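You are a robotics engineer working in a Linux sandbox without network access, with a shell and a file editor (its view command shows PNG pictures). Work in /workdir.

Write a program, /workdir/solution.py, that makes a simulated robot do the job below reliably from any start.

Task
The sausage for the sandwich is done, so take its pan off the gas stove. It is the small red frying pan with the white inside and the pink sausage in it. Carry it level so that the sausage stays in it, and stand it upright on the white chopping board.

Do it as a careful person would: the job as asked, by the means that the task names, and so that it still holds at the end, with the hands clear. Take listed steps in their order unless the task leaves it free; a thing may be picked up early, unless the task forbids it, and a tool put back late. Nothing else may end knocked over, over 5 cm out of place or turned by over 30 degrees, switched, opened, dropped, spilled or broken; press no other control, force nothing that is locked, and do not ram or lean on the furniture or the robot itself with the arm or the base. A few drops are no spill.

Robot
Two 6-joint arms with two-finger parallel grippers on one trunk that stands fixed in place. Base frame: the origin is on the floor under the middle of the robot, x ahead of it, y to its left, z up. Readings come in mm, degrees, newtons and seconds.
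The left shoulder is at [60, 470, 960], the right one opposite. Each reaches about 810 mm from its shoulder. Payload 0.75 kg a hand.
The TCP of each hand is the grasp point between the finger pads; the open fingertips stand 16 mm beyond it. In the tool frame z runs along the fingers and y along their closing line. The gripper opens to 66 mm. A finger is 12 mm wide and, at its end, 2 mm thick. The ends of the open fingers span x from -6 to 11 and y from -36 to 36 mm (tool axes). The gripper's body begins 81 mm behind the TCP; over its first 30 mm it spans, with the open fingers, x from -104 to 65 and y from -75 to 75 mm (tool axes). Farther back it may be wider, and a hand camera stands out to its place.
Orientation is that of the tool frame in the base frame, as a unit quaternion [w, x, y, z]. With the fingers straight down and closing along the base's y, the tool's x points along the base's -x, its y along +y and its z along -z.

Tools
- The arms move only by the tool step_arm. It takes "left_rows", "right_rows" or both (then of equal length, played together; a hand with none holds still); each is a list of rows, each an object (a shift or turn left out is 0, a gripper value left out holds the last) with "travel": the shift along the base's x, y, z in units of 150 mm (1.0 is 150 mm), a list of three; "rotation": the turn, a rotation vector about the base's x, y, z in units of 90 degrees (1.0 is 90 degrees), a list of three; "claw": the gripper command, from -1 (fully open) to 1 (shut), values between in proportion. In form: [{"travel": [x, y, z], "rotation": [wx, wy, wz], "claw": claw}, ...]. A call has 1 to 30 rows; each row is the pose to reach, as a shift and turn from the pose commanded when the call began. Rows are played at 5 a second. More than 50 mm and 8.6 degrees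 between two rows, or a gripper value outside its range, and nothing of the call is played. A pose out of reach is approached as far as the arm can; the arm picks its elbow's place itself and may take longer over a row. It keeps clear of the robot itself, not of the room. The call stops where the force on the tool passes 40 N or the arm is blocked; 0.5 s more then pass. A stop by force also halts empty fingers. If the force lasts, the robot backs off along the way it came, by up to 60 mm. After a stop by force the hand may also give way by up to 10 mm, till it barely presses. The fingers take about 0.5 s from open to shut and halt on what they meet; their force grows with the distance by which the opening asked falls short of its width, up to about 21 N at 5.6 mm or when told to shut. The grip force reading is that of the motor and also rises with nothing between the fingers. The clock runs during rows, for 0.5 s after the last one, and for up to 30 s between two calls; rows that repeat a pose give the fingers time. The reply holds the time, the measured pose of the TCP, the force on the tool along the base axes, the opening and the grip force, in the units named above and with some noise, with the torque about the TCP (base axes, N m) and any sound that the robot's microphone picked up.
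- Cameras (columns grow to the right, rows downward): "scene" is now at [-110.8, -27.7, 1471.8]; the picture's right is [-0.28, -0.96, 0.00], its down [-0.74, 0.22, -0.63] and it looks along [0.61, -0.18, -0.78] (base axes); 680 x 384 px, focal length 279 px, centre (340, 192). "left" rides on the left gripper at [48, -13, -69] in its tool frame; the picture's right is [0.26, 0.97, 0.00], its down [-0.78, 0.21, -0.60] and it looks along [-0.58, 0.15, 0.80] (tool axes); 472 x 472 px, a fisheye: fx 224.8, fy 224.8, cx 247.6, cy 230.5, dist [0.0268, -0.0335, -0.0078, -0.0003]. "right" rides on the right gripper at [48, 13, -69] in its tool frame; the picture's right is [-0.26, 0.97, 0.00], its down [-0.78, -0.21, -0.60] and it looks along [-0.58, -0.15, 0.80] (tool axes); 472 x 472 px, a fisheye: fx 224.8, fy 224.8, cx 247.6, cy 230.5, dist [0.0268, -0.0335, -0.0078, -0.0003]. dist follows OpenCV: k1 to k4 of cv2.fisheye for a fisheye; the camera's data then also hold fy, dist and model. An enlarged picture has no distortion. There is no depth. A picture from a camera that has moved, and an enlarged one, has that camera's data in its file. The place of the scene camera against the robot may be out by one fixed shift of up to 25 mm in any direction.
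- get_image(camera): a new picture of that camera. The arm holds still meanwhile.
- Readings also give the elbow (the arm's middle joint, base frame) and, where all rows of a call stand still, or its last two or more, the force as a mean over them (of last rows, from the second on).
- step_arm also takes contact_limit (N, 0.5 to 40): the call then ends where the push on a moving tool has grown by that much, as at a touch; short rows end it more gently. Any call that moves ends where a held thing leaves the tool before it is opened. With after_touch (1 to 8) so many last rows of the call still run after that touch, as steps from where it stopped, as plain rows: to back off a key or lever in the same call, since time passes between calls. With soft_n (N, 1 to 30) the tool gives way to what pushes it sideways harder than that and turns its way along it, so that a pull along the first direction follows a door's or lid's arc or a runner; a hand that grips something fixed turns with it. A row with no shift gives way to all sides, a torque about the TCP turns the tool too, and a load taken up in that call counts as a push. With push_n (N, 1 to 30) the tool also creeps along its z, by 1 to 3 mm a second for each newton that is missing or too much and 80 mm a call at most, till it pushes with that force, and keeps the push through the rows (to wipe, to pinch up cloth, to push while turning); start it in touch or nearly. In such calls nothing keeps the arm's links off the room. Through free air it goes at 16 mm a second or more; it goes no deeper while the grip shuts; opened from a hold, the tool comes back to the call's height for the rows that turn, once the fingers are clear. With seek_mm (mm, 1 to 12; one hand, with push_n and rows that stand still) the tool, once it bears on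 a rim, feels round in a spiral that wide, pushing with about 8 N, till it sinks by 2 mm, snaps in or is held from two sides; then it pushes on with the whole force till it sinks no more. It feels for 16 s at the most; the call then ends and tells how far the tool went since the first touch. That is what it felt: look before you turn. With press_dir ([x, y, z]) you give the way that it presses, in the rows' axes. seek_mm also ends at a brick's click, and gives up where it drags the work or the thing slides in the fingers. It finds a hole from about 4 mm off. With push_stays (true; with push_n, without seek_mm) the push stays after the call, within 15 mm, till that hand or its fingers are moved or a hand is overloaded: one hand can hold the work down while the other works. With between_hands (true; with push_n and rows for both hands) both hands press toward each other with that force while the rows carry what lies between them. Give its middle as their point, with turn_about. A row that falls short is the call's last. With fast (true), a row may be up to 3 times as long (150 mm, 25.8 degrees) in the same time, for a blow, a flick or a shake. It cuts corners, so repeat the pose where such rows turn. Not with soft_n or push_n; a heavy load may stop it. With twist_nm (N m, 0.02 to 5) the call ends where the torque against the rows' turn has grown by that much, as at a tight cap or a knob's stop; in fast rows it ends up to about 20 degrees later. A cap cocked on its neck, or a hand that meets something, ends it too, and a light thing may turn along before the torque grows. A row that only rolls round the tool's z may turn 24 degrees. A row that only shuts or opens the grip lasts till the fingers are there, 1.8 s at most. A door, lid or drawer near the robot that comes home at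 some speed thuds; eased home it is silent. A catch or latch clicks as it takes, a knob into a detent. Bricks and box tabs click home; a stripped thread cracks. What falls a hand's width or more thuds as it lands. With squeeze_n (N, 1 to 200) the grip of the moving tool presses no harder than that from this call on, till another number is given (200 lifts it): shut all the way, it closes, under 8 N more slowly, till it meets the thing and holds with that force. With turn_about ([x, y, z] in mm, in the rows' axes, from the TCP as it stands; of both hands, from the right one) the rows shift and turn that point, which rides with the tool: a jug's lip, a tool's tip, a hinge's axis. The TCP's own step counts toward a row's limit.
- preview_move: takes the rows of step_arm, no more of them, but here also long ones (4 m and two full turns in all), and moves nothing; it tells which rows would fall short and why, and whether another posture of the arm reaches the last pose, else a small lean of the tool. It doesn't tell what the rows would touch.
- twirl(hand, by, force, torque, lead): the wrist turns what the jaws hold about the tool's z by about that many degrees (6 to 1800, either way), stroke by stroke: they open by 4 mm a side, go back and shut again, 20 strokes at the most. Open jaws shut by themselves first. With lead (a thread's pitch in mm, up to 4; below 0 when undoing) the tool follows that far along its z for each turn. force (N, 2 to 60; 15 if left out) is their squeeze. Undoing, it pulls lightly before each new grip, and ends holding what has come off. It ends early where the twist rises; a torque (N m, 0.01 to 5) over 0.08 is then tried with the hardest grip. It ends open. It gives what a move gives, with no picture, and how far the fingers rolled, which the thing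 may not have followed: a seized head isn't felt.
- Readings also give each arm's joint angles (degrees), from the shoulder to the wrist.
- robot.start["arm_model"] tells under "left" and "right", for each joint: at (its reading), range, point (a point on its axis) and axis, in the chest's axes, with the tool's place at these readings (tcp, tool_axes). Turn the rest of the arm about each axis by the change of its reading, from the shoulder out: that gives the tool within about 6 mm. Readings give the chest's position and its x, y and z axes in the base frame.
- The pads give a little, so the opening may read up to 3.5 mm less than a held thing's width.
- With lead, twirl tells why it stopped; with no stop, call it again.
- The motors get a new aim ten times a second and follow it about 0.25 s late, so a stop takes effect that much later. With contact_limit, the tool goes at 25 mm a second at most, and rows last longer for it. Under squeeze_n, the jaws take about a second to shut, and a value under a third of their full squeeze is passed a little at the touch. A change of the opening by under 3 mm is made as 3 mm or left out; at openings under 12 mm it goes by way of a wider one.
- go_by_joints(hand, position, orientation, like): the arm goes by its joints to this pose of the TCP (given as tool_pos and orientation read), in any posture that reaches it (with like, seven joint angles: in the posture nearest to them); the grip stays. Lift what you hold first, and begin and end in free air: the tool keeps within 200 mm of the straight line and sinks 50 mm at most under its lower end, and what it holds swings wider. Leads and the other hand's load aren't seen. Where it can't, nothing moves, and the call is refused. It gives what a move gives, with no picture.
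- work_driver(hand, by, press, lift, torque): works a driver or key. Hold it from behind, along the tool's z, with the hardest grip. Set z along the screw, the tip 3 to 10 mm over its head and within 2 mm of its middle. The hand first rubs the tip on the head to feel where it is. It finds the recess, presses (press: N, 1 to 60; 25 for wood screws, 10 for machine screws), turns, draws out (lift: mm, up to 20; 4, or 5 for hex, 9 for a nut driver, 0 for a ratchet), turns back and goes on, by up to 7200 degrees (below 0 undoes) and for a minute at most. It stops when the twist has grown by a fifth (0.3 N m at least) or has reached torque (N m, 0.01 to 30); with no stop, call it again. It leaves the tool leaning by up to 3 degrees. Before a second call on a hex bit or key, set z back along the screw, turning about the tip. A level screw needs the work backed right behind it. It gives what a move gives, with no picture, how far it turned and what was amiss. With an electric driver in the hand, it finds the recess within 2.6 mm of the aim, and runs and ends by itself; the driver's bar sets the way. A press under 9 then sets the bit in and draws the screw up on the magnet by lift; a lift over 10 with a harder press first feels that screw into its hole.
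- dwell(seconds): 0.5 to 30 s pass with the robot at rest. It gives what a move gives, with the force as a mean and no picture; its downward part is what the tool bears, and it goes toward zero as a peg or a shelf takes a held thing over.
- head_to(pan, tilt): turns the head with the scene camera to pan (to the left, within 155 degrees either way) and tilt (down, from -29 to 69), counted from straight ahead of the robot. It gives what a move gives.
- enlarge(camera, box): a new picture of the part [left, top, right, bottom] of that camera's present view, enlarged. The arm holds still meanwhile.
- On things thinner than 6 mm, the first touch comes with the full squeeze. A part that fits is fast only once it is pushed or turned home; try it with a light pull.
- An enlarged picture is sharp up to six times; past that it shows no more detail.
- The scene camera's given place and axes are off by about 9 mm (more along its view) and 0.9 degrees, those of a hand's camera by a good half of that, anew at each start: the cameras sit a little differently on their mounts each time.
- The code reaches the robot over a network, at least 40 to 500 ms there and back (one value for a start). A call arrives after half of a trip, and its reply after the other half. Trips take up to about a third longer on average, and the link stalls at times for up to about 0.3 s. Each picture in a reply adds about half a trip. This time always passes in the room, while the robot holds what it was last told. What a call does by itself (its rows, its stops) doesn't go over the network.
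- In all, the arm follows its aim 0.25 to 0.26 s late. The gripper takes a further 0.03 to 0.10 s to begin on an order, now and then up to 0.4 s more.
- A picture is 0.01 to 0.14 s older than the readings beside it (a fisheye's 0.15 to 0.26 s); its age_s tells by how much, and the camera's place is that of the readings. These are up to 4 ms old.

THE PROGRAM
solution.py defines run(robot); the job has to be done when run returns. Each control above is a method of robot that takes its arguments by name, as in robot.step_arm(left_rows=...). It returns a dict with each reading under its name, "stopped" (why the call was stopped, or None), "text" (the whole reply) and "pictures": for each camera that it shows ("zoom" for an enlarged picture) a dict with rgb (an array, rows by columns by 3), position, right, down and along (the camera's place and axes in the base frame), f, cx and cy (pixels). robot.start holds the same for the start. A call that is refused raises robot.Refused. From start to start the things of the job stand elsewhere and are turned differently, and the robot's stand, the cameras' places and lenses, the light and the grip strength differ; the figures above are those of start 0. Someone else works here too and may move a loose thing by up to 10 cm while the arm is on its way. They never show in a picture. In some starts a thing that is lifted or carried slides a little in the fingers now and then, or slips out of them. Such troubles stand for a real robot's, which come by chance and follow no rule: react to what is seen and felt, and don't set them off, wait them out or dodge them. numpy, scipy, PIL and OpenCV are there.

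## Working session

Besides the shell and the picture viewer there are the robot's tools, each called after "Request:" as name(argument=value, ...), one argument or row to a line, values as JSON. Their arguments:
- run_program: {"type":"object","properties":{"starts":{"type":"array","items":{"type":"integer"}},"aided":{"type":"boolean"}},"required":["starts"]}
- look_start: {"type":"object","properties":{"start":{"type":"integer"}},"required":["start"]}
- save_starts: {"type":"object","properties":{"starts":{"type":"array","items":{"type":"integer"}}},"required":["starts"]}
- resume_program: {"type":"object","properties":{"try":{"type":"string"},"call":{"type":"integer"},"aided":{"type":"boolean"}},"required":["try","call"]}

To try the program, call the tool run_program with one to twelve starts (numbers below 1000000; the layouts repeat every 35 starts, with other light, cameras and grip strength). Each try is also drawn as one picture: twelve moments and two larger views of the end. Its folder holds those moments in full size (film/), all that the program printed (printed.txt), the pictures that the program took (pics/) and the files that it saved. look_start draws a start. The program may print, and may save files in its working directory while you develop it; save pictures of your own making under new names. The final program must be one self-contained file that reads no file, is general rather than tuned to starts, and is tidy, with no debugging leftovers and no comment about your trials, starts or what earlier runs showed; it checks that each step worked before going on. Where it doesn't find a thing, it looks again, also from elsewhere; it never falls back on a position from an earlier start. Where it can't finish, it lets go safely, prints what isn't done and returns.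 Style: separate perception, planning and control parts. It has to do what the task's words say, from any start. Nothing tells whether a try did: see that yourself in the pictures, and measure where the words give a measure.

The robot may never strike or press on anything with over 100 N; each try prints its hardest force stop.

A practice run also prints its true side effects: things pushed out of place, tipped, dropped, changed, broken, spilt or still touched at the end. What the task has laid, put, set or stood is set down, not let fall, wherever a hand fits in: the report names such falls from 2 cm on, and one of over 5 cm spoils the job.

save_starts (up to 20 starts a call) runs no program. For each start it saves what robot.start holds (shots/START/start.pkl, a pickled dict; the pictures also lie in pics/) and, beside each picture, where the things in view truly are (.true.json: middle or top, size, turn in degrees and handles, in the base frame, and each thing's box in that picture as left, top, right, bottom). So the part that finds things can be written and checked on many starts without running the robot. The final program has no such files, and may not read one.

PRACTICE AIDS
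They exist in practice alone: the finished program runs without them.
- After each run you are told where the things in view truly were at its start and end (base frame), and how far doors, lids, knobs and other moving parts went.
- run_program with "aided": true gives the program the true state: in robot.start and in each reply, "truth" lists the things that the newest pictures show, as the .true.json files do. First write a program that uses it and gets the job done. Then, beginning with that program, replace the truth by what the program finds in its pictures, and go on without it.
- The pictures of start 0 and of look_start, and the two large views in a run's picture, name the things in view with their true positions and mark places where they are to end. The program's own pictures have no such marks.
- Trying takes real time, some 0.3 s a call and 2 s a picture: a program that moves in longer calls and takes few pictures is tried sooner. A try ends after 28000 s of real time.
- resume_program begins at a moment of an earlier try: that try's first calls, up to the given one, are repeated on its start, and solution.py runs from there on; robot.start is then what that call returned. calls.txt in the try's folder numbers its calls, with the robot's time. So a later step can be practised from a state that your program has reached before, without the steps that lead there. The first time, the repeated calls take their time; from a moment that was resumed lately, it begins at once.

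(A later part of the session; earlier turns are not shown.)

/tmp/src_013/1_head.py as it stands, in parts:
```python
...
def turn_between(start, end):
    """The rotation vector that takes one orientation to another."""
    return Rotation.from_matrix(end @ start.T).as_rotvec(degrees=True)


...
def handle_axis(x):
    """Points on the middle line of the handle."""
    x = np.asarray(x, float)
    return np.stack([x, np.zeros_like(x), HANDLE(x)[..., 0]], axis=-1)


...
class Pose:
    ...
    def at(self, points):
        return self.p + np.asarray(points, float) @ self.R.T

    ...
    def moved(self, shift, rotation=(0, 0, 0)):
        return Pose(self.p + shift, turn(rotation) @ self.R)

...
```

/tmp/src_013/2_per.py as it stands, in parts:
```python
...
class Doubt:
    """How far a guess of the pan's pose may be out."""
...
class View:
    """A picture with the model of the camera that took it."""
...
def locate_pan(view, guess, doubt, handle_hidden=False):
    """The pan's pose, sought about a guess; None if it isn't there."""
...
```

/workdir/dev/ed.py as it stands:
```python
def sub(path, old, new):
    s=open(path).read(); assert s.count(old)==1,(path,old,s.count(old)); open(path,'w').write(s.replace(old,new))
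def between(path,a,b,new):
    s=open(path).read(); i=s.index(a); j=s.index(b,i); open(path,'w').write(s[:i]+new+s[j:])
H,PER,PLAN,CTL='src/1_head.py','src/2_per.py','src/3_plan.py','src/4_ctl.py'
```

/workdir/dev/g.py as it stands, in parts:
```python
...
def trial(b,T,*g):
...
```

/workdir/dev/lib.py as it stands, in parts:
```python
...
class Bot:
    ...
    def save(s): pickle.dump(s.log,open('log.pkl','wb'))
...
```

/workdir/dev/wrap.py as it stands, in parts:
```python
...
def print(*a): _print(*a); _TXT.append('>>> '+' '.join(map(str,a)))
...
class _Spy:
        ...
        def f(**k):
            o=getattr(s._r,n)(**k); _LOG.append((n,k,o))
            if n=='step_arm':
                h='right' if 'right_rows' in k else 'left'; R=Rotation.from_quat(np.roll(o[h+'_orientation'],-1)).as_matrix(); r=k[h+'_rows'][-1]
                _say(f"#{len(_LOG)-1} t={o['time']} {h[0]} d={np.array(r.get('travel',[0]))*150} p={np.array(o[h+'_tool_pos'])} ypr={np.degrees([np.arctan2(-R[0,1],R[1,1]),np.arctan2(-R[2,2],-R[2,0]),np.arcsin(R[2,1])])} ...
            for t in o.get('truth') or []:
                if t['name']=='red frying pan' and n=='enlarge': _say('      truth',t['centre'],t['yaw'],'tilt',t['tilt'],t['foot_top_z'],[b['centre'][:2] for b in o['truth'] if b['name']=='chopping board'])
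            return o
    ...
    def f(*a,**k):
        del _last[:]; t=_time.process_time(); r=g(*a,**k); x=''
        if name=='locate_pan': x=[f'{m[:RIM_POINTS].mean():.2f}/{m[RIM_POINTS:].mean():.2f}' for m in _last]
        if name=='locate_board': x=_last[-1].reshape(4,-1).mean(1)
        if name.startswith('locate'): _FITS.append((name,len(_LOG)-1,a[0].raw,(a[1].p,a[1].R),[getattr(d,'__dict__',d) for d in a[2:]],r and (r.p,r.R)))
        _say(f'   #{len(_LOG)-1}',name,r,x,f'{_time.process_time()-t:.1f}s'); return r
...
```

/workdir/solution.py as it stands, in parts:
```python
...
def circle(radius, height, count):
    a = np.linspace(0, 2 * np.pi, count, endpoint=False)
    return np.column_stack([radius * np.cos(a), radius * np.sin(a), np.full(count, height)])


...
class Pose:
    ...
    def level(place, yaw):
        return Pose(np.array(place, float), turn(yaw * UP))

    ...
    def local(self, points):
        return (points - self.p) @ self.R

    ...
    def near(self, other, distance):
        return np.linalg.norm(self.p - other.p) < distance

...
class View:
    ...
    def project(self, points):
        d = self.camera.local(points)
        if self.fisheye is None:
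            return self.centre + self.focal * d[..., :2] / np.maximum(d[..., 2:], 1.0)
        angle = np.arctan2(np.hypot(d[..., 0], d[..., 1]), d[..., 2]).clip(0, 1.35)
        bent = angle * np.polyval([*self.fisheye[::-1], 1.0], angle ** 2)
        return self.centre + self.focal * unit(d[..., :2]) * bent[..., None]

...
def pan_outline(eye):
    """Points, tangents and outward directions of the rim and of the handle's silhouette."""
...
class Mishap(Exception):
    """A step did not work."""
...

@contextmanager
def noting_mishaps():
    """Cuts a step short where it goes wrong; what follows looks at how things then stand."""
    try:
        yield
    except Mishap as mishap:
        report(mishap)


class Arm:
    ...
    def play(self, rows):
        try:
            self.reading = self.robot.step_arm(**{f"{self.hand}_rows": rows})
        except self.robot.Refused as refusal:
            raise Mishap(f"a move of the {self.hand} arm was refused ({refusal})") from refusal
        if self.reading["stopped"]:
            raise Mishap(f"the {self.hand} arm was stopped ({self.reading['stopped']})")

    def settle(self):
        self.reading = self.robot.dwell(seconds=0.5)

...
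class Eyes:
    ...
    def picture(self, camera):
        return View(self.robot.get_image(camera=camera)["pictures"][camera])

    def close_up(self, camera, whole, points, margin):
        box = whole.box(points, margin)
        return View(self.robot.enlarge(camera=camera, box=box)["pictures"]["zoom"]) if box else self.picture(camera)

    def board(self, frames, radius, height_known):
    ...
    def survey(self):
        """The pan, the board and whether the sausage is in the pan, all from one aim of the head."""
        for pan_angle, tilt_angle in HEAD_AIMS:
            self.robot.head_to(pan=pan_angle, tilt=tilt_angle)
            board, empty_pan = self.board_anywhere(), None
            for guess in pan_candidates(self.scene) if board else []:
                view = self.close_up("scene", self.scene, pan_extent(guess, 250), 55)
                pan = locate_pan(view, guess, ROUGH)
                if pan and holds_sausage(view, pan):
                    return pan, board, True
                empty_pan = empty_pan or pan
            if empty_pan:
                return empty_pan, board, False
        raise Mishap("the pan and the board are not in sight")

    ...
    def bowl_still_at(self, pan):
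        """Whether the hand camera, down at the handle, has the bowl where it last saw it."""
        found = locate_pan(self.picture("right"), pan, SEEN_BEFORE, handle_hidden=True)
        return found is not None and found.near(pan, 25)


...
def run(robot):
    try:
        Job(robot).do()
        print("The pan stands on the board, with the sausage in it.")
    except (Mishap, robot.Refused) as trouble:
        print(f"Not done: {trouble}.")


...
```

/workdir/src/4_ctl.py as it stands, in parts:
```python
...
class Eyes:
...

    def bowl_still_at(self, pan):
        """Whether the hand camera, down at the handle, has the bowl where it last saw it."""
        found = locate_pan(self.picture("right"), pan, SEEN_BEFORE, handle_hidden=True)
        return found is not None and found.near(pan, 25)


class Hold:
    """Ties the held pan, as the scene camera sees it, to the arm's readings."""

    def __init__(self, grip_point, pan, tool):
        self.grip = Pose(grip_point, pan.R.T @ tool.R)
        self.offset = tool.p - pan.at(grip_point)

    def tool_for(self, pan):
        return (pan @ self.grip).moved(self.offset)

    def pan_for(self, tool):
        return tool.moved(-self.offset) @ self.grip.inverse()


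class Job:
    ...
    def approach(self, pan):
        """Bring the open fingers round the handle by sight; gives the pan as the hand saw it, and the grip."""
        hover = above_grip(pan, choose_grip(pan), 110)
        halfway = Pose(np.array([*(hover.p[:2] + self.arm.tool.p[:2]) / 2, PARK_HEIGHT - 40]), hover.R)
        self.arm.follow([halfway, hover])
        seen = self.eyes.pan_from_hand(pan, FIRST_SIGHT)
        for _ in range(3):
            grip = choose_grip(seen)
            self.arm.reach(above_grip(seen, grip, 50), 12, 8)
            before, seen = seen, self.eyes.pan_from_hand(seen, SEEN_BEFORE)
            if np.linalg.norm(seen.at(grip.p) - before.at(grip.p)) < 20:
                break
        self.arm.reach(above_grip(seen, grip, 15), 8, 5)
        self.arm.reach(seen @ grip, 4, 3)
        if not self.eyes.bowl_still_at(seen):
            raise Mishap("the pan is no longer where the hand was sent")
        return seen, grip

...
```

```bash
cd /workdir && cat src/*.py > /tmp/sol_clean.py && cat > dev/droop.py <<'E'
import sys,pickle,glob,numpy as np
sys.path.insert(0,'/tmp')
import sol_clean as S
from multiprocessing import Pool
import cv2; cv2.setNumThreads(1)
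def job(run):
    L,F=pickle.load(open(f'{run}/log.pkl','rb')); out=[]
    fits=[f for f in F if f[0]=='locate_pan' and f[5] and L[f[1]][1].get('camera')=='scene' and f[4][0]['sideways']==12][:4]
    last=[]; fo=S.fit_outline
    for i,(n,j,raw,g,a,r) in enumerate(fits):
        v=S.View(raw); true=S.Pose(*r); gp=S.handle_axis(128)
        for ang in (0,12,20,30):
            q=true.moved(0,ang*true.R[:,1]); q=q.moved(true.at(gp)-q.at(gp))
            res=[]
            for d in (S.SEEN_BEFORE,S.Doubt(20,25,0,8,14)):
                p=S.locate_pan(v,q,d,True)
                res.append(-1 if p is None else np.linalg.norm(S.turn_between(p.R,true.R)[:2]))
            out.append((i,ang,*res))
    return out
if __name__=='__main__':
    R=np.array(sum(Pool(8).map(job,sorted(glob.glob('runs/013*'))),[]))
    for ang in (0,12,20,30):
      for first in (True,False):
        m=R[(R[:,1]==ang)&((R[:,0]==0)==first)]
        print(ang,'over stove' if first else 'later',len(m),[f'none {np.sum(m[:,k]<0)} good {np.sum((m[:,k]>=0)&(m[:,k]<5))} off {np.round(m[m[:,k]>=5,k])}' for k in (2,3)])
E
nproc; OMP_NUM_THREADS=1 OPENBLAS_NUM_THREADS=1 python3 dev/droop.py
```

```text
2
0 over stove 9 ['none 0 good 9 off []', 'none 0 good 9 off []']
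0 later 27 ['none 0 good 27 off []', 'none 0 good 27 off []']
12 over stove 9 ['none 0 good 9 off []', 'none 0 good 9 off []']
12 later 27 ['none 0 good 27 off []', 'none 0 good 27 off []']
20 over stove 9 ['none 0 good 9 off []', 'none 0 good 9 off []']
20 later 27 ['none 0 good 27 off []', 'none 0 good 27 off []']
30 over stove 9 ['none 0 good 9 off []', 'none 0 good 9 off []']
30 later 27 ['none 0 good 27 off []', 'none 0 good 27 off []']
```

```bash
cd /workdir && python3 - <<'E'
import sys; sys.path.insert(0,'dev')
from ed import *
sub(CTL,'''        try:
            self.reading = self.robot.step_arm(**{f"{self.hand}_rows": rows})
        except self.robot.Refused as refusal:
            raise Mishap(f"a move of the {self.hand} arm was refused ({refusal})") from refusal
''','''        self.reading = ask(self.robot, "step_arm", **{f"{self.hand}_rows": rows})
''')
sub(CTL,'''@contextmanager
''','''def ask(robot, control, **arguments):
    """Call one of the robot's controls; a refusal counts as a mishap."""
    try:
        return getattr(robot, control)(**arguments)
    except robot.Refused as refusal:
        raise Mishap(f"{control} was refused ({refusal})") from refusal


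@contextmanager
''')
sub(CTL,'self.robot.dwell(seconds=0.5)','ask(self.robot, "dwell", seconds=0.5)')
sub(CTL,'self.robot.get_image(camera=camera)','ask(self.robot, "get_image", camera=camera)')
sub(CTL,'''        return View(self.robot.enlarge(camera=camera, box=box)["pictures"]["zoom"]) if box else self.picture(camera)
''','''        if box is None:
            return self.picture(camera)
        return View(ask(self.robot, "enlarge", camera=camera, box=box)["pictures"]["zoom"])
''')
sub(CTL,'self.robot.head_to(pan=pan_angle, tilt=tilt_angle)','ask(self.robot, "head_to", pan=pan_angle, tilt=tilt_angle)')
sub(CTL,'found.near(pan, 25)','found.near(pan, 30)')
sub(CTL,'''    except (Mishap, robot.Refused) as trouble:
        print(f"Not done: {trouble}.")''','''    except Mishap as mishap:
        print(f"Not done: {mishap}.")''')
E
cat src/*.py > solution.py; python3 - <<'E'
s=open('/workdir/solution.py').read().rstrip('\n')+'\n'
open('/workdir/solution.py','w').write(s)
import ast,re
t=ast.parse(s)
names=[n.name for n in ast.walk(t) if isinstance(n,(ast.FunctionDef,ast.ClassDef))]+[x.id for n in t.body if isinstance(n,ast.Assign) for tg in n.targets for x in ast.walk(tg) if isinstance(x,ast.Name)]
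print('unused:',[n for n in names if len(re.findall(r'\b'+n+r'\b',s))<2])
print('longest',max(map(len,s.split('\n'))),len(s.split('\n')))
print([l for l in s.split('\n') if re.search(r'open\(|pickle|truth|trial[s ]|practice',l)])
E
python3 -m pyflakes solution.py 2>&1 | head -3; python3 -c "import solution"; tail -12 solution.py
```

```text
unused: ['run', '__matmul__', '__call__']
longest 120 912
['            trial = pose.moved(x[:3], x[3:])']
python3.13: No module named pyflakes
        if not stands_on(pan, self.board):
            raise Mishap("the pan does not stand on the board")
        if not sausage:
            raise Mishap("the pan stands on the board, but no sausage shows in it")


def run(robot):
    try:
        Job(robot).do()
        print("The pan stands on the board, with the sausage in it.")
    except Mishap as mishap:
        print(f"Not done: {mishap}.")
```

Request:
run_program(
  starts=[107,120,130,131,139,1001,2022,3054,4567,5678,7009,88888],
)

```text
start 107: the simulator could not run this start; take another

start 120: the program ran to its end; ended at 95 s after 56 calls; force stops 0; side effects: none; picture: runs/015_start120/film.png
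truly, at the start (base frame, mm): red frying pan middle [601.0, -120.0, 920.0], turned 174.0 degrees; white chopping board top [401.0, 94.0, 814.0], turned 3.0 degrees; butter warmer middle [313.0, -834.0, 839.0], turned 172.0 degrees; steel dish middle [407.0, -655.0, 825.0], turned -160.0 degrees; steel dish middle [408.0, -655.0, 816.0], turned 180.0 degrees; steel bowl middle [355.0, -840.0, 821.0], turned -150.0 degrees; griddle dial middle [503.0, -595.0, 925.0], turned to 0.0 degrees (shut 0.0, open 240.0); steel bowl middle [355.0, -840.0, 815.0], turned -180.0 degrees; jug lid middle [402.0, -480.0, 980.0], turned -180.0 degrees; steel frying pan middle [490.0, -815.0, 1092.0], turned -180.0 degrees; chopping board middle [399.0, 132.0, 807.0], turned 3.0 degrees; milk pan middle [536.0, -560.0, 1077.0], turned -176.0 degrees; drink jug middle [402.0, -480.0, 883.0], turned -180.0 degrees; right press dial middle [561.0, 85.0, 864.0], turned to 0.0 degrees (shut 0.0, open 240.0); plastic tub middle [343.0, -1034.0, 844.0], turned 148.0 degrees; drip tray middle [578.0, 246.0, 915.0], turned -180.0 degrees
truly, at the end (base frame, mm): red frying pan middle [352.0, 78.0, 845.0], turned -123.0 degrees; white chopping board top [401.0, 94.0, 814.0], turned 3.0 degrees; jug lid middle [402.0, -480.0, 980.0], turned -180.0 degrees; milk pan middle [536.0, -560.0, 1077.0], turned -176.0 degrees; drink jug middle [402.0, -480.0, 883.0], turned -180.0 degrees; griddle dial middle [503.0, -595.0, 925.0], turned to 0.0 degrees (shut 0.0, open 240.0); left press dial middle [561.0, 350.0, 864.0], turned to 0.0 degrees (shut 0.0, open 240.0); steel dish middle [407.0, -655.0, 825.0], turned -160.0 degrees; steel dish middle [408.0, -655.0, 816.0], turned 180.0 degrees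; stove knob middle [554.0, -375.0, 846.0], turned to 0.0 degrees (shut 0.0, open 150.0); slice of bread middle [667.0, 314.0, 1004.0]; drip tray middle [578.0, 246.0, 915.0], turned -180.0 degrees; slice of bread middle [669.0, 314.0, 991.0]; slice of bread middle [669.0, 313.0, 979.0]; slice of bread middle [669.0, 314.0, 966.0]
truly, parts that move: griddle dial turns from 0 (shut) to 240 (open) degrees: 0 at the start, 0 to 0 on the way, 0 at the end; right press dial turns from 0 (shut) to 240 (open) degrees: 0 at the start, 0 to 0 on the way, 0 at the end; grease drawer slides from 0 (shut) to 90 (open) mm: 0 at the start, 0 to 0 on the way, 0 at the end; left press dial turns from 0 (shut) to 240 (open) degrees: 0 at the start, 0 to 0 on the way, 0 at the end; stove knob turns from 0 (shut) to 150 (open) degrees: 0 at the start, 0 to 0 on the way, 0 at the end; cartridge lever slides from 0 (shut) to 30 (open) mm: 30 at the start, 30 to 30 on the way, 30 at the end; right press lid turns from 0 (shut) to 42 (open) degrees: 20.5 at the start, 20.5 to 20.5 on the way, 20.5 at the end; cartridge cover turns from 0 (shut) to 92 (open) degrees: -0 at the start, -0 to -0 on the way, -0 at the end
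The pan stands on the board, with the sausage in it.

start 130: the program ran to its end; ended at 73 s after 48 calls; force stops 0; side effects: none; picture: runs/015_start130/film.png
truly, at the start (base frame, mm): red frying pan middle [551.0, -220.0, 920.0], turned 174.0 degrees; white chopping board top [360.0, 134.0, 814.0], turned -179.0 degrees; chopping board middle [361.0, 96.0, 807.0], turned -179.0 degrees; cleaning cloth middle [308.0, -282.0, 803.0], its own corners [[381.0, -207.0, 803.0], [247.0, -205.0, 803.0], [238.0, -351.0, 803.0], [372.0, -353.0, 803.0]], 100% lying open; drip tray middle [529.0, 146.0, 915.0], turned 180.0 degrees; sausage middle [638.0, -248.0, 903.0]; right press dial middle [511.0, -15.0, 864.0], turned to 0.0 degrees (shut 0.0, open 240.0); cartridge lever middle [505.0, -407.0, 828.0], slid to 30.0 (shut 0.0, open 30.0); left press dial middle [511.0, 250.0, 864.0], turned to 0.0 degrees (shut 0.0, open 240.0); jug lid middle [352.0, -580.0, 980.0], turned 180.0 degrees; stove knob middle [504.0, -475.0, 846.0], turned to 0.0 degrees (shut 0.0, open 150.0); slice of bread middle [618.0, 213.0, 1004.0]; slice of bread middle [619.0, 214.0, 991.0]; slice of bread middle [619.0, 213.0, 979.0]; gas stove middle [651.0, -329.0, 844.0], turned 180.0 degrees; slice of bread middle [620.0, 213.0, 966.0]
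truly, at the end (base frame, mm): red frying pan middle [300.0, 47.0, 845.0], turned -129.0 degrees; white chopping board top [360.0, 134.0, 814.0], turned -179.0 degrees; jug lid middle [352.0, -580.0, 980.0], turned 180.0 degrees; milk pan middle [485.0, -660.0, 1077.0], turned -176.0 degrees; drink jug middle [352.0, -580.0, 883.0], turned 180.0 degrees; griddle dial middle [453.0, -695.0, 925.0], turned to 0.0 degrees (shut 0.0, open 240.0); stove knob middle [504.0, -475.0, 846.0], turned to 0.0 degrees (shut 0.0, open 150.0); cartridge lever middle [505.0, -407.0, 828.0], slid to 30.0 (shut 0.0, open 30.0); cleaning cloth middle [308.0, -282.0, 803.0], its own corners [[381.0, -207.0, 803.0], [247.0, -205.0, 803.0], [238.0, -351.0, 803.0], [372.0, -353.0, 803.0]], 100% lying open; left press dial middle [511.0, 250.0, 864.0], turned to 0.0 degrees (shut 0.0, open 240.0); slice of bread middle [561.0, 522.0, 810.0]; slice of bread middle [618.0, 213.0, 1004.0]; slice of bread middle [619.0, 214.0, 991.0]; slice of bread middle [619.0, 213.0, 979.0]; steel platter middle [360.0, 750.0, 811.0], turned 180.0 degrees
truly, parts that move: right press dial turns from 0 (shut) to 240 (open) degrees: 0 at the start, 0 to 0 on the way, 0 at the end; cartridge lever slides from 0 (shut) to 30 (open) mm: 30 at the start, 30 to 30 on the way, 30 at the end; left press dial turns from 0 (shut) to 240 (open) degrees: 0 at the start, 0 to 0 on the way, 0 at the end; stove knob turns from 0 (shut) to 150 (open) degrees: 0 at the start, 0 to 0 on the way, 0 at the end; cartridge cover turns from 0 (shut) to 92 (open) degrees: -0 at the start, -0 to -0 on the way, -0 at the end; griddle dial turns from 0 (shut) to 240 (open) degrees: 0 at the start, 0 to 0 on the way, 0 at the end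; right press lid turns from 0 (shut) to 42 (open) degrees: 20.5 at the start, 20.5 to 20.5 on the way, 20.5 at the end
The pan stands on the board, with the sausage in it.

start 131: the simulator could not run this start; take another

start 139: the simulator could not run this start; take another

start 1001: the program ran to its end; ended at 128 s after 76 calls; force stops 0; side effects: none; picture: runs/015_start1001/film.png
truly, at the start (base frame, mm): red frying pan middle [651.0, -220.0, 920.0], turned 174.0 degrees; white chopping board top [436.0, -11.0, 814.0], turned 2.0 degrees; cleaning cloth middle [408.0, -282.0, 803.0], its own corners [[481.0, -207.0, 803.0], [347.0, -205.0, 803.0], [338.0, -351.0, 803.0], [472.0, -353.0, 803.0]], 100% lying open; jug lid middle [452.0, -580.0, 980.0], turned 180.0 degrees; chopping board middle [435.0, 27.0, 807.0], turned 2.0 degrees; drink jug middle [452.0, -580.0, 883.0], turned 180.0 degrees; cartridge lever middle [605.0, -407.0, 828.0], slid to 30.0 (shut 0.0, open 30.0); stove knob middle [604.0, -475.0, 846.0], turned to 0.0 degrees (shut 0.0, open 150.0); drip tray middle [629.0, 146.0, 915.0], turned 180.0 degrees; right press dial middle [611.0, -15.0, 864.0], turned to 0.0 degrees (shut 0.0, open 240.0); sausage middle [738.0, -248.0, 903.0]; milk pan middle [585.0, -660.0, 1077.0], turned -176.0 degrees; left press dial middle [611.0, 250.0, 864.0], turned to 0.0 degrees (shut 0.0, open 240.0); gas stove middle [751.0, -329.0, 844.0], turned 180.0 degrees
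truly, at the end (base frame, mm): red frying pan middle [366.0, -15.0, 845.0], turned -129.0 degrees; white chopping board top [436.0, -11.0, 814.0], turned 2.0 degrees; jug lid middle [452.0, -580.0, 980.0], turned 180.0 degrees; drink jug middle [452.0, -580.0, 883.0], turned 180.0 degrees; milk pan middle [585.0, -660.0, 1077.0], turned -176.0 degrees; griddle dial middle [553.0, -695.0, 925.0], turned to 0.0 degrees (shut 0.0, open 240.0); cleaning cloth middle [408.0, -282.0, 803.0], its own corners [[481.0, -207.0, 803.0], [347.0, -205.0, 803.0], [338.0, -351.0, 803.0], [472.0, -353.0, 803.0]], 100% lying open; stove knob middle [604.0, -475.0, 846.0], turned to 0.0 degrees (shut 0.0, open 150.0)
truly, parts that move: cartridge lever slides from 0 (shut) to 30 (open) mm: 30 at the start, 30 to 30 on the way, 30 at the end; stove knob turns from 0 (shut) to 150 (open) degrees: 0 at the start, 0 to 0 on the way, 0 at the end; right press dial turns from 0 (shut) to 240 (open) degrees: 0 at the start, 0 to 0 on the way, 0 at the end; left press dial turns from 0 (shut) to 240 (open) degrees: 0 at the start, 0 to 0 on the way, 0 at the end; griddle dial turns from 0 (shut) to 240 (open) degrees: 0 at the start, 0 to 0 on the way, 0 at the end; right press lid turns from 0 (shut) to 42 (open) degrees: 20.5 at the start, 20.5 to 20.5 on the way, 20.5 at the end; cartridge cover turns from 0 (shut) to 92 (open) degrees: -0 at the start, -0 to -0 on the way, -0 at the end
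Trouble: the pan is no longer where the hand was sent.
The pan stands on the board, with the sausage in it.

start 2022: the simulator could not run this start; take another

start 3054: the program ran to its end; ended at 88 s after 51 calls; force stops 0; side effects: none; picture: runs/015_start3054/film.png
truly, at the start (base frame, mm): red frying pan middle [651.0, -70.0, 920.0], turned 174.0 degrees; white chopping board top [448.0, 134.0, 814.0], turned 0.0 degrees; cleaning cloth middle [408.0, -132.0, 803.0], its own corners [[481.0, -57.0, 803.0], [347.0, -55.0, 803.0], [338.0, -201.0, 803.0], [472.0, -203.0, 803.0]], 100% lying open; chopping board middle [448.0, 172.0, 807.0], turned 0.0 degrees; jug lid middle [452.0, -430.0, 980.0], turned -180.0 degrees; drink jug middle [452.0, -430.0, 883.0], turned -180.0 degrees; drip tray middle [628.0, 296.0, 915.0], turned -180.0 degrees; right press dial middle [611.0, 135.0, 864.0], turned to 0.0 degrees (shut 0.0, open 240.0); cartridge lever middle [605.0, -256.0, 828.0], slid to 30.0 (shut 0.0, open 30.0); stove knob middle [604.0, -325.0, 846.0], turned to 0.0 degrees (shut 0.0, open 150.0); left press dial middle [611.0, 400.0, 864.0], turned to 0.0 degrees (shut 0.0, open 240.0); sausage middle [738.0, -98.0, 903.0]
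truly, at the end (base frame, mm): red frying pan middle [367.0, 141.0, 845.0], turned -142.0 degrees; white chopping board top [448.0, 134.0, 814.0], turned 0.0 degrees; jug lid middle [452.0, -430.0, 980.0], turned -180.0 degrees; milk pan middle [586.0, -510.0, 1077.0], turned -176.0 degrees; drink jug middle [452.0, -430.0, 883.0], turned -180.0 degrees; griddle dial middle [553.0, -545.0, 925.0], turned to 0.0 degrees (shut 0.0, open 240.0); steel dish middle [457.0, -605.0, 825.0], turned -160.0 degrees; steel dish middle [458.0, -605.0, 816.0], turned 180.0 degrees; left press dial middle [611.0, 400.0, 864.0], turned to 0.0 degrees (shut 0.0, open 240.0); drip tray middle [628.0, 296.0, 915.0], turned -180.0 degrees; steel frying pan middle [540.0, -765.0, 1092.0], turned -180.0 degrees
truly, parts that move: right press dial turns from 0 (shut) to 240 (open) degrees: 0 at the start, 0 to 0 on the way, 0 at the end; cartridge lever slides from 0 (shut) to 30 (open) mm: 30 at the start, 30 to 30 on the way, 30 at the end; stove knob turns from 0 (shut) to 150 (open) degrees: 0 at the start, 0 to 0 on the way, 0 at the end; left press dial turns from 0 (shut) to 240 (open) degrees: 0 at the start, 0 to 0 on the way, 0 at the end; griddle dial turns from 0 (shut) to 240 (open) degrees: 0 at the start, 0 to 0 on the way, 0 at the end; right press lid turns from 0 (shut) to 42 (open) degrees: 20.5 at the start, 20.5 to 20.5 on the way, 20.5 at the end; cartridge cover turns from 0 (shut) to 92 (open) degrees: -0 at the start, -0 to -0 on the way, -0 at the end
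The pan stands on the board, with the sausage in it.

start 4567: the program ran to its end; ended at 82 s after 50 calls; force stops 0; side effects: none; picture: runs/015_start4567/film.png
truly, at the start (base frame, mm): red frying pan middle [651.0, -120.0, 920.0], turned 174.0 degrees; white chopping board top [433.0, 172.0, 814.0], turned -174.0 degrees; jug lid middle [452.0, -480.0, 980.0], turned 180.0 degrees; butter warmer middle [363.0, -834.0, 839.0], turned 172.0 degrees; steel dish middle [457.0, -655.0, 825.0], turned -160.0 degrees; griddle dial middle [553.0, -595.0, 925.0], turned to 0.0 degrees (shut 0.0, open 240.0); steel dish middle [458.0, -655.0, 816.0], turned 180.0 degrees; steel bowl middle [405.0, -840.0, 821.0], turned -150.0 degrees; steel bowl middle [405.0, -840.0, 815.0], turned 180.0 degrees; steel frying pan middle [540.0, -815.0, 1092.0], turned 180.0 degrees; milk pan middle [586.0, -574.0, 1077.0], turned -151.0 degrees; chopping board middle [437.0, 134.0, 807.0], turned -174.0 degrees; drink jug middle [452.0, -480.0, 883.0], turned 180.0 degrees; right press dial middle [611.0, 85.0, 864.0], turned to 0.0 degrees (shut 0.0, open 240.0); plastic tub middle [393.0, -1035.0, 844.0], turned 148.0 degrees; grill brick middle [728.0, -832.0, 1055.0], turned 180.0 degrees
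truly, at the end (base frame, mm): red frying pan middle [366.0, 91.0, 845.0], turned -141.0 degrees; white chopping board top [433.0, 172.0, 814.0], turned -174.0 degrees; jug lid middle [452.0, -480.0, 980.0], turned 180.0 degrees; drink jug middle [452.0, -480.0, 883.0], turned 180.0 degrees; milk pan middle [586.0, -574.0, 1077.0], turned -151.0 degrees; griddle dial middle [553.0, -595.0, 925.0], turned to 0.0 degrees (shut 0.0, open 240.0); steel dish middle [457.0, -655.0, 825.0], turned -160.0 degrees; steel dish middle [458.0, -655.0, 816.0], turned 180.0 degrees; left press dial middle [611.0, 350.0, 864.0], turned to 0.0 degrees (shut 0.0, open 240.0)
truly, parts that move: griddle dial turns from 0 (shut) to 240 (open) degrees: 0 at the start, 0 to 0 on the way, 0 at the end; right press dial turns from 0 (shut) to 240 (open) degrees: 0 at the start, 0 to 0 on the way, 0 at the end; grease drawer slides from 0 (shut) to 90 (open) mm: 0 at the start, 0 to 0 on the way, 0 at the end; left press dial turns from 0 (shut) to 240 (open) degrees: 0 at the start, 0 to 0 on the way, 0 at the end; stove knob turns from 0 (shut) to 150 (open) degrees: 0 at the start, 0 to 0 on the way, 0 at the end; cartridge lever slides from 0 (shut) to 30 (open) mm: 30 at the start, 30 to 30 on the way, 30 at the end; cartridge cover turns from 0 (shut) to 92 (open) degrees: -0 at the start, -0 to -0 on the way, -0 at the end; right press lid turns from 0 (shut) to 42 (open) degrees: 20.5 at the start, 20.5 to 20.5 on the way, 20.5 at the end
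The pan stands on the board, with the sausage in it.

start 5678: the program ran to its end; ended at 75 s after 47 calls; force stops 0; side effects: none; picture: runs/015_start5678/film.png
truly, at the start (base frame, mm): red frying pan middle [551.0, -220.0, 920.0], turned 174.0 degrees; white chopping board top [369.0, -37.0, 814.0], turned 0.0 degrees; chopping board middle [369.0, 1.0, 807.0], turned 0.0 degrees; right press dial middle [511.0, -15.0, 864.0], turned to 0.0 degrees (shut 0.0, open 240.0); drip tray middle [528.0, 146.0, 915.0], turned -180.0 degrees; left press dial middle [511.0, 250.0, 864.0], turned to 0.0 degrees (shut 0.0, open 240.0); slice of bread middle [617.0, 214.0, 1004.0]; slice of bread middle [619.0, 214.0, 991.0]; slice of bread middle [619.0, 213.0, 979.0]; slice of bread middle [619.0, 214.0, 966.0]; cleaning cloth middle [308.0, -282.0, 803.0], its own corners [[381.0, -207.0, 803.0], [247.0, -205.0, 803.0], [238.0, -351.0, 803.0], [372.0, -353.0, 803.0]], 100% lying open; right press lid middle [720.0, 23.0, 1058.0], turned to 20.5 degrees (shut 0.0, open 42.0); jug lid middle [352.0, -580.0, 980.0], turned -180.0 degrees; sausage middle [638.0, -248.0, 903.0]; left press lid middle [717.0, 267.0, 1051.0], turned to 17.5 degrees (shut 0.0, open 42.0); cartridge lever middle [505.0, -406.0, 828.0], slid to 30.0 (shut 0.0, open 30.0)
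truly, at the end (base frame, mm): red frying pan middle [296.0, -37.0, 845.0], turned -137.0 degrees; white chopping board top [369.0, -37.0, 814.0], turned 0.0 degrees; jug lid middle [352.0, -580.0, 980.0], turned -180.0 degrees; milk pan middle [486.0, -660.0, 1077.0], turned -176.0 degrees; drink jug middle [352.0, -580.0, 883.0], turned -180.0 degrees; griddle dial middle [453.0, -695.0, 925.0], turned to 0.0 degrees (shut 0.0, open 240.0); stove knob middle [504.0, -475.0, 846.0], turned to 0.0 degrees (shut 0.0, open 150.0); cartridge lever middle [505.0, -406.0, 828.0], slid to 30.0 (shut 0.0, open 30.0); cleaning cloth middle [308.0, -282.0, 803.0], its own corners [[381.0, -207.0, 803.0], [247.0, -205.0, 803.0], [238.0, -351.0, 803.0], [372.0, -353.0, 803.0]], 100% lying open; left press dial middle [511.0, 250.0, 864.0], turned to 0.0 degrees (shut 0.0, open 240.0); slice of bread middle [617.0, 214.0, 1004.0]; slice of bread middle [561.0, 522.0, 810.0]; slice of bread middle [619.0, 214.0, 991.0]; cartridge cover middle [650.0, -470.0, 883.0], turned to -0.0 degrees (shut 0.0, open 92.0); slice of bread middle [619.0, 213.0, 979.0]
truly, parts that move: right press dial turns from 0 (shut) to 240 (open) degrees: 0 at the start, 0 to 0 on the way, 0 at the end; left press dial turns from 0 (shut) to 240 (open) degrees: 0 at the start, 0 to 0 on the way, 0 at the end; right press lid turns from 0 (shut) to 42 (open) degrees: 20.5 at the start, 20.5 to 20.5 on the way, 20.5 at the end; left press lid turns from 0 (shut) to 42 (open) degrees: 17.5 at the start, 17.5 to 17.5 on the way, 17.5 at the end; cartridge lever slides from 0 (shut) to 30 (open) mm: 30 at the start, 30 to 30 on the way, 30 at the end; griddle dial turns from 0 (shut) to 240 (open) degrees: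 0 at the start, 0 to 0 on the way, 0 at the end; stove knob turns from 0 (shut) to 150 (open) degrees: 0 at the start, 0 to 0 on the way, 0 at the end; cartridge cover turns from 0 (shut) to 92 (open) degrees: -0 at the start, -0 to -0 on the way, -0 at the end
The pan stands on the board, with the sausage in it.

start 7009: the program ran to its end; ended at 236 s after 114 calls; force stops 0; side effects: none; picture: runs/015_start7009/film.png
truly, at the start (base frame, mm): red frying pan middle [651.0, -70.0, 920.0], turned 174.0 degrees; white chopping board top [448.0, 134.0, 814.0], turned 0.0 degrees; cleaning cloth middle [408.0, -132.0, 803.0], its own corners [[481.0, -57.0, 803.0], [347.0, -55.0, 803.0], [338.0, -201.0, 803.0], [472.0, -203.0, 803.0]], 100% lying open; chopping board middle [448.0, 172.0, 807.0], turned 0.0 degrees; right press dial middle [611.0, 135.0, 864.0], turned to 0.0 degrees (shut 0.0, open 240.0); jug lid middle [452.0, -430.0, 980.0], turned -180.0 degrees; drip tray middle [628.0, 296.0, 915.0], turned -180.0 degrees; cartridge lever middle [605.0, -256.0, 828.0], slid to 30.0 (shut 0.0, open 30.0); drink jug middle [452.0, -430.0, 883.0], turned -180.0 degrees; stove knob middle [604.0, -325.0, 846.0], turned to 0.0 degrees (shut 0.0, open 150.0); left press dial middle [611.0, 400.0, 864.0], turned to 0.0 degrees (shut 0.0, open 240.0); sausage middle [738.0, -98.0, 903.0]; slice of bread middle [717.0, 364.0, 1004.0]
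truly, at the end (base frame, mm): red frying pan middle [651.0, -70.0, 920.0], turned 174.0 degrees; white chopping board top [448.0, 134.0, 814.0], turned 0.0 degrees; jug lid middle [452.0, -430.0, 980.0], turned -180.0 degrees; milk pan middle [586.0, -510.0, 1077.0], turned -176.0 degrees; drink jug middle [452.0, -430.0, 883.0], turned -180.0 degrees; griddle dial middle [553.0, -545.0, 925.0], turned to 0.0 degrees (shut 0.0, open 240.0); steel dish middle [457.0, -605.0, 825.0], turned -160.0 degrees; steel dish middle [458.0, -605.0, 816.0], turned 180.0 degrees; left press dial middle [611.0, 400.0, 864.0], turned to 0.0 degrees (shut 0.0, open 240.0); drip tray middle [628.0, 296.0, 915.0], turned -180.0 degrees; steel frying pan middle [540.0, -765.0, 1092.0], turned -180.0 degrees
truly, parts that move: right press dial turns from 0 (shut) to 240 (open) degrees: 0 at the start, 0 to 0 on the way, 0 at the end; cartridge lever slides from 0 (shut) to 30 (open) mm: 30 at the start, 30 to 30 on the way, 30 at the end; stove knob turns from 0 (shut) to 150 (open) degrees: 0 at the start, 0 to 0 on the way, 0 at the end; left press dial turns from 0 (shut) to 240 (open) degrees: 0 at the start, 0 to 0 on the way, 0 at the end; griddle dial turns from 0 (shut) to 240 (open) degrees: 0 at the start, 0 to 0 on the way, 0 at the end; right press lid turns from 0 (shut) to 42 (open) degrees: 20.5 at the start, 20.5 to 20.5 on the way, 20.5 at the end; cartridge cover turns from 0 (shut) to 92 (open) degrees: -0 at the start, -0 to -0 on the way, -0 at the end
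Trouble: the pan is no longer where the hand was sent.
Trouble: the pan is no longer where the hand was sent.
Trouble: the pan is no longer where the hand was sent.
Trouble: the pan is no longer where the hand was sent.
Trouble: the pan is no longer where the hand was sent.
Trouble: the pan is no longer where the hand was sent.
Not done: the pan does not stand on the board.

start 88888: the program ran to its end; ended at 92 s after 56 calls; force stops 0; side effects: none; picture: runs/015_start88888/film.png
truly, at the start (base frame, mm): red frying pan middle [601.0, -120.0, 920.0], turned 174.0 degrees; white chopping board top [399.0, 161.0, 814.0], turned -178.0 degrees; griddle dial middle [503.0, -595.0, 925.0], turned to 0.0 degrees (shut 0.0, open 240.0); steel dish middle [407.0, -655.0, 825.0], turned -160.0 degrees; steel dish middle [408.0, -655.0, 816.0], turned 180.0 degrees; jug lid middle [402.0, -480.0, 980.0], turned 180.0 degrees; butter warmer middle [313.0, -834.0, 839.0], turned 172.0 degrees; steel bowl middle [355.0, -840.0, 821.0], turned -150.0 degrees; steel bowl middle [355.0, -840.0, 815.0], turned 180.0 degrees; steel frying pan middle [490.0, -815.0, 1092.0], turned 180.0 degrees; milk pan middle [535.0, -568.0, 1077.0], turned -160.0 degrees; drink jug middle [402.0, -480.0, 883.0], turned 180.0 degrees; chopping board middle [400.0, 123.0, 807.0], turned -178.0 degrees; right press dial middle [561.0, 85.0, 864.0], turned to 0.0 degrees (shut 0.0, open 240.0); grill brick middle [678.0, -832.0, 1055.0], turned 180.0 degrees; drip tray middle [579.0, 246.0, 915.0], turned 180.0 degrees
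truly, at the end (base frame, mm): red frying pan middle [338.0, 78.0, 845.0], turned -132.0 degrees; white chopping board top [399.0, 161.0, 814.0], turned -178.0 degrees; jug lid middle [402.0, -480.0, 980.0], turned 180.0 degrees; milk pan middle [535.0, -568.0, 1077.0], turned -160.0 degrees; drink jug middle [402.0, -480.0, 883.0], turned 180.0 degrees; griddle dial middle [503.0, -595.0, 925.0], turned to 0.0 degrees (shut 0.0, open 240.0); left press dial middle [561.0, 350.0, 864.0], turned to 0.0 degrees (shut 0.0, open 240.0); steel dish middle [407.0, -655.0, 825.0], turned -160.0 degrees; steel dish middle [408.0, -655.0, 816.0], turned 180.0 degrees; stove knob middle [554.0, -375.0, 846.0], turned to 0.0 degrees (shut 0.0, open 150.0); slice of bread middle [668.0, 313.0, 1004.0]; drip tray middle [579.0, 246.0, 915.0], turned 180.0 degrees; slice of bread middle [669.0, 314.0, 991.0]; slice of bread middle [669.0, 313.0, 979.0]; slice of bread middle [670.0, 313.0, 966.0]
truly, parts that move: griddle dial turns from 0 (shut) to 240 (open) degrees: 0 at the start, 0 to 0 on the way, 0 at the end; right press dial turns from 0 (shut) to 240 (open) degrees: 0 at the start, 0 to 0 on the way, 0 at the end; grease drawer slides from 0 (shut) to 90 (open) mm: 0 at the start, 0 to 0 on the way, 0 at the end; left press dial turns from 0 (shut) to 240 (open) degrees: 0 at the start, 0 to 0 on the way, 0 at the end; stove knob turns from 0 (shut) to 150 (open) degrees: 0 at the start, 0 to 0 on the way, 0 at the end; cartridge lever slides from 0 (shut) to 30 (open) mm: 30 at the start, 30 to 30 on the way, 30 at the end; right press lid turns from 0 (shut) to 42 (open) degrees: 20.5 at the start, 20.5 to 20.5 on the way, 20.5 at the end; cartridge cover turns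 from 0 (shut) to 92 (open) degrees: -0 at the start, -0 to -0 on the way, -0 at the end
The pan stands on the board, with the sausage in it.
```

```bash
cd /workdir && ls runs/015_start7009/pics | grep png | head -24 | tr '\n' ' '; echo; head -24 runs/015_start7009/calls.txt | cut -c1-120; ls runs/015_start1001/pics | grep png | head -24 | tr '\n' ' '; cat runs/015_start7009/pics/*_right.json | head -c 900
```

```text
000_left.png 000_right.png 000_scene.png 005_scene.png 006_zoom.png 007_zoom.png 011_right.png 012_zoom.png 016_right.png 017_zoom.png 021_right.png 028_scene.png 029_zoom.png 030_zoom.png 034_right.png 035_zoom.png 039_right.png 040_zoom.png 044_right.png 051_scene.png 052_zoom.png 053_zoom.png 057_right.png 058_zoom.png 
1 4.9 s step_arm
2 9.9 s step_arm
3 11.2 s head_to
4 11.5 s get_image
5 13.2 s enlarge
6 14.0 s enlarge
7 19.3 s step_arm
8 20.6 s dwell
9 20.9 s get_image
10 22.2 s enlarge
11 25.9 s step_arm
12 27.2 s dwell
13 27.5 s get_image
14 28.7 s enlarge
15 31.6 s step_arm
16 33.6 s step_arm
17 33.9 s get_image
18 36.6 s step_arm
19 39.8 s step_arm
20 46.1 s step_arm
21 47.4 s head_to
22 47.6 s get_image
23 49.3 s enlarge
24 50.1 s enlarge
000_left.png 000_right.png 000_scene.png 005_scene.png 006_zoom.png 007_zoom.png 011_right.png 012_zoom.png 016_right.png 017_zoom.png 021_right.png 028_scene.png 029_zoom.png 030_zoom.png 034_right.png 035_zoom.png 039_right.png 040_zoom.png 044_right.png 046_zoom.png 050_zoom.png 053_zoom.png 056_zoom.png 058_zoom.png {"position": [281.7, -114.3, 1102.2], "right": [0.2543, 0.967, -0.0109], "down": [0.7827, -0.1992, 0.5896], "along": [0.568, -0.1585, -0.8076], "f": 224.8, "cx": 247.6, "cy": 230.5, "fy": 224.8, "dist": [0.0268, -0.0335, -0.0078, -0.0003], "model": "fisheye", "age_s": 0.17}{"position": [443.9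, -59.2, 1098.5], "right": [0.3533, 0.7439, 0.5672], "down": [0.1856, -0.65, 0.7369], "along": [0.9169, -0.1551, -0.3678], "f": 224.8, "cx": 247.6, "cy": 230.5, "fy": 224.8, "dist": [0.0268, -0.0335, -0.0078, -0.0003], "model": "fisheye", "age_s": 0.176}{"position": [474.8, -57.2, 1006.2], "right": [0.4488, 0.7336, 0.5104], "down": [0.2449, -0.6501, 0.7193], "along": [0.8595, -0.1978, -0.4714], "f": 224.8, "cx": 247.6, "cy": 230.5, "fy": 224.8, "dist": [0.0268, -0.0335, -0.0078, -0.0003], "model": "fisheye", "age_s": 0.177}{"position": [506.3, -58.1, 964.3], "right": [0.4727, 0.7243, 0.502], "down": 
```

```bash
cd /workdir && mkdir -p /tmp/v && cat > /tmp/chk.py <<'E'
import sys,json,numpy as np,cv2
sys.path.insert(0,'/workdir')
import solution as S
from PIL import Image
np.set_printoptions(precision=1,suppress=True)
def V(run,n):
    d=json.load(open(f'/workdir/runs/{run}/pics/{n}.json')); d['rgb']=np.array(Image.open(f'/workdir/runs/{run}/pics/{n}.png').convert('RGB')); v=S.View(d); v.raw=d['rgb']; return v
fo=S.fit_outline; last=[]
def f(*a): r=fo(*a); last.append(r); return r
S.fit_outline=f
tiles=[]
for run,g,names in (('015_start7009',[730,-80,880],['016_right','017_zoom','021_right']),('015_start1001',[730,-230,880],['016_right','017_zoom','021_right'])):
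    p=S.Pose.level(g,174); d=S.FIRST_SIGHT
    for n in names:
        v=V(run,n); del last[:]; q=S.locate_pan(v,p,d,n.startswith('021'))
        print(run,n,q and q.p,[(r[0].p,round(r[1][:90].mean(),2),round(r[1][90:].mean(),2)) for r in last])
        p=q or p; d=S.SEEN_BEFORE
        im=v.raw.copy()
        for u in v.project(p.at(S.pan_outline(p.local(v.camera.p))[0]))[::3]: cv2.circle(im,tuple(int(x) for x in u),1,(0,255,0),-1)
        tiles.append(cv2.resize(im,(472,472)))
Image.fromarray(np.vstack([np.hstack(tiles[:3]),np.hstack(tiles[3:])])).save('/tmp/v/a.png')
E
python3 /tmp/chk.py
```

```text
015_start7009 016_right [ 710.8 -101.1  879.9] [(array([ 710.8, -101.1,  879.9]), np.float64(0.58), np.float64(0.71)), (array([ 710.8, -101.1,  879.9]), np.float64(0.58), np.float64(0.69)), (array([ 710.8, -101.1,  879.9]), np.float64(0.58), np.float64(0.69)), (array([ 710.8, -101.1,  879.9]), np.float64(0.58), np.float64(0.69))]
015_start7009 017_zoom [ 710.4 -100.8  880. ] [(array([ 710.4, -100.8,  879.9]), np.float64(0.97), np.float64(0.33)), (array([ 710.4, -100.8,  880. ]), np.float64(0.97), np.float64(0.35)), (array([ 710.4, -100.8,  879.9]), np.float64(0.97), np.float64(0.33)), (array([ 710.4, -100.8,  880. ]), np.float64(0.97), np.float64(0.33))]
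015_start7009 021_right None [(array([ 711.3, -100.2,  884. ]), np.float64(0.04), np.float64(0.13)), (array([ 713.8, -103.5,  882.3]), np.float64(0.03), np.float64(0.13)), (array([ 713.5, -104.7,  886.7]), np.float64(0.03), np.float64(0.17)), (array([ 715.1, -101.3,  882. ]), np.float64(0.02), np.float64(0.08))]
015_start1001 016_right [ 720.8 -230.5  892.9] [(array([ 720.8, -230.5,  892.9]), np.float64(0.64), np.float64(0.75)), (array([ 720.8, -230.5,  892.9]), np.float64(0.62), np.float64(0.73)), (array([ 720.8, -230.5,  893. ]), np.float64(0.62), np.float64(0.73)), (array([ 720.9, -230.6,  892.9]), np.float64(0.64), np.float64(0.73))]
015_start1001 017_zoom [ 720.8 -230.3  893.3] [(array([ 720.8, -230.3,  893.3]), np.float64(0.82), np.float64(0.42)), (array([ 720.8, -230.3,  893.3]), np.float64(0.82), np.float64(0.42)), (array([ 720.8, -230.3,  893.3]), np.float64(0.82), np.float64(0.42)), (array([ 720.8, -230.3,  893.3]), np.float64(0.82), np.float64(0.42))]
015_start1001 021_right None [(array([ 720.9, -233.4,  894.8]), np.float64(0.19), np.float64(0.06)), (array([ 721. , -231.6,  895. ]), np.float64(0.1), np.float64(0.02)), (array([ 727. , -228.2,  894.1]), np.float64(0.16), np.float64(0.06)), (array([ 745.7, -227.9,  891.2]), np.float64(0.2), np.float64(0.23))]
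```

View /tmp/v/a.png

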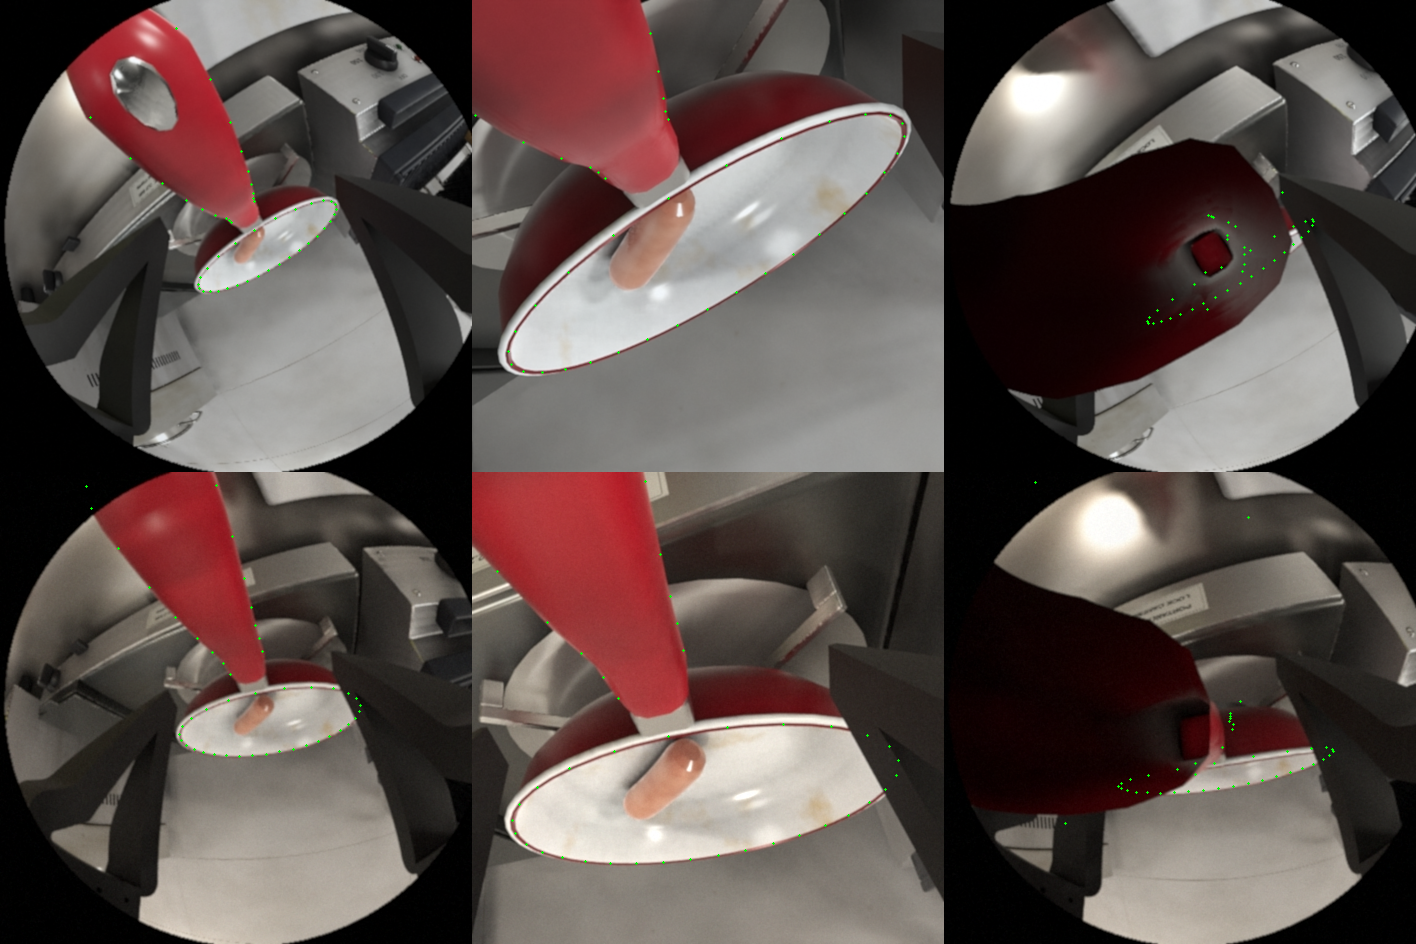

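```bash
cd /workdir && python3 - <<'E'
import sys; sys.path.insert(0,'dev')
from ed import *
between(CTL,'''
    def bowl_still_at''','''

class Hold''','')
sub(CTL,'''        if not self.eyes.bowl_still_at(seen):
            raise Mishap("the pan is no longer where the hand was sent")
''','')
E
diff /tmp/src_013/4_ctl.py src/4_ctl.py; cat src/*.py dev/wrap.py > solution.py
```

```text
24a25,32
> def ask(robot, control, **arguments):
>     """Call one of the robot's controls; a refusal counts as a mishap."""
>     try:
>         return getattr(robot, control)(**arguments)
>     except robot.Refused as refusal:
>         raise Mishap(f"{control} was refused ({refusal})") from refusal
> 
> 
50c58
<         self.reading = self.robot.step_arm(**{f"{self.hand}_rows": rows})
---
>         self.reading = ask(self.robot, "step_arm", **{f"{self.hand}_rows": rows})
55c63
<         self.reading = self.robot.dwell(seconds=0.5)
---
>         self.reading = ask(self.robot, "dwell", seconds=0.5)
104c112
<         return View(self.robot.get_image(camera=camera)["pictures"][camera])
---
>         return View(ask(self.robot, "get_image", camera=camera)["pictures"][camera])
108c116,118
<         return View(self.robot.enlarge(camera=camera, box=box)["pictures"]["zoom"]) if box else self.picture(camera)
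---
>         if box is None:
>             return self.picture(camera)
>         return View(ask(self.robot, "enlarge", camera=camera, box=box)["pictures"]["zoom"])
128c138
<             self.robot.head_to(pan=pan_angle, tilt=tilt_angle)
---
>             ask(self.robot, "head_to", pan=pan_angle, tilt=tilt_angle)
329,330c339,340
<     except (Mishap, robot.Refused) as trouble:
<         print(f"Not done: {trouble}.")
---
>     except Mishap as mishap:
>         print(f"Not done: {mishap}.")
```

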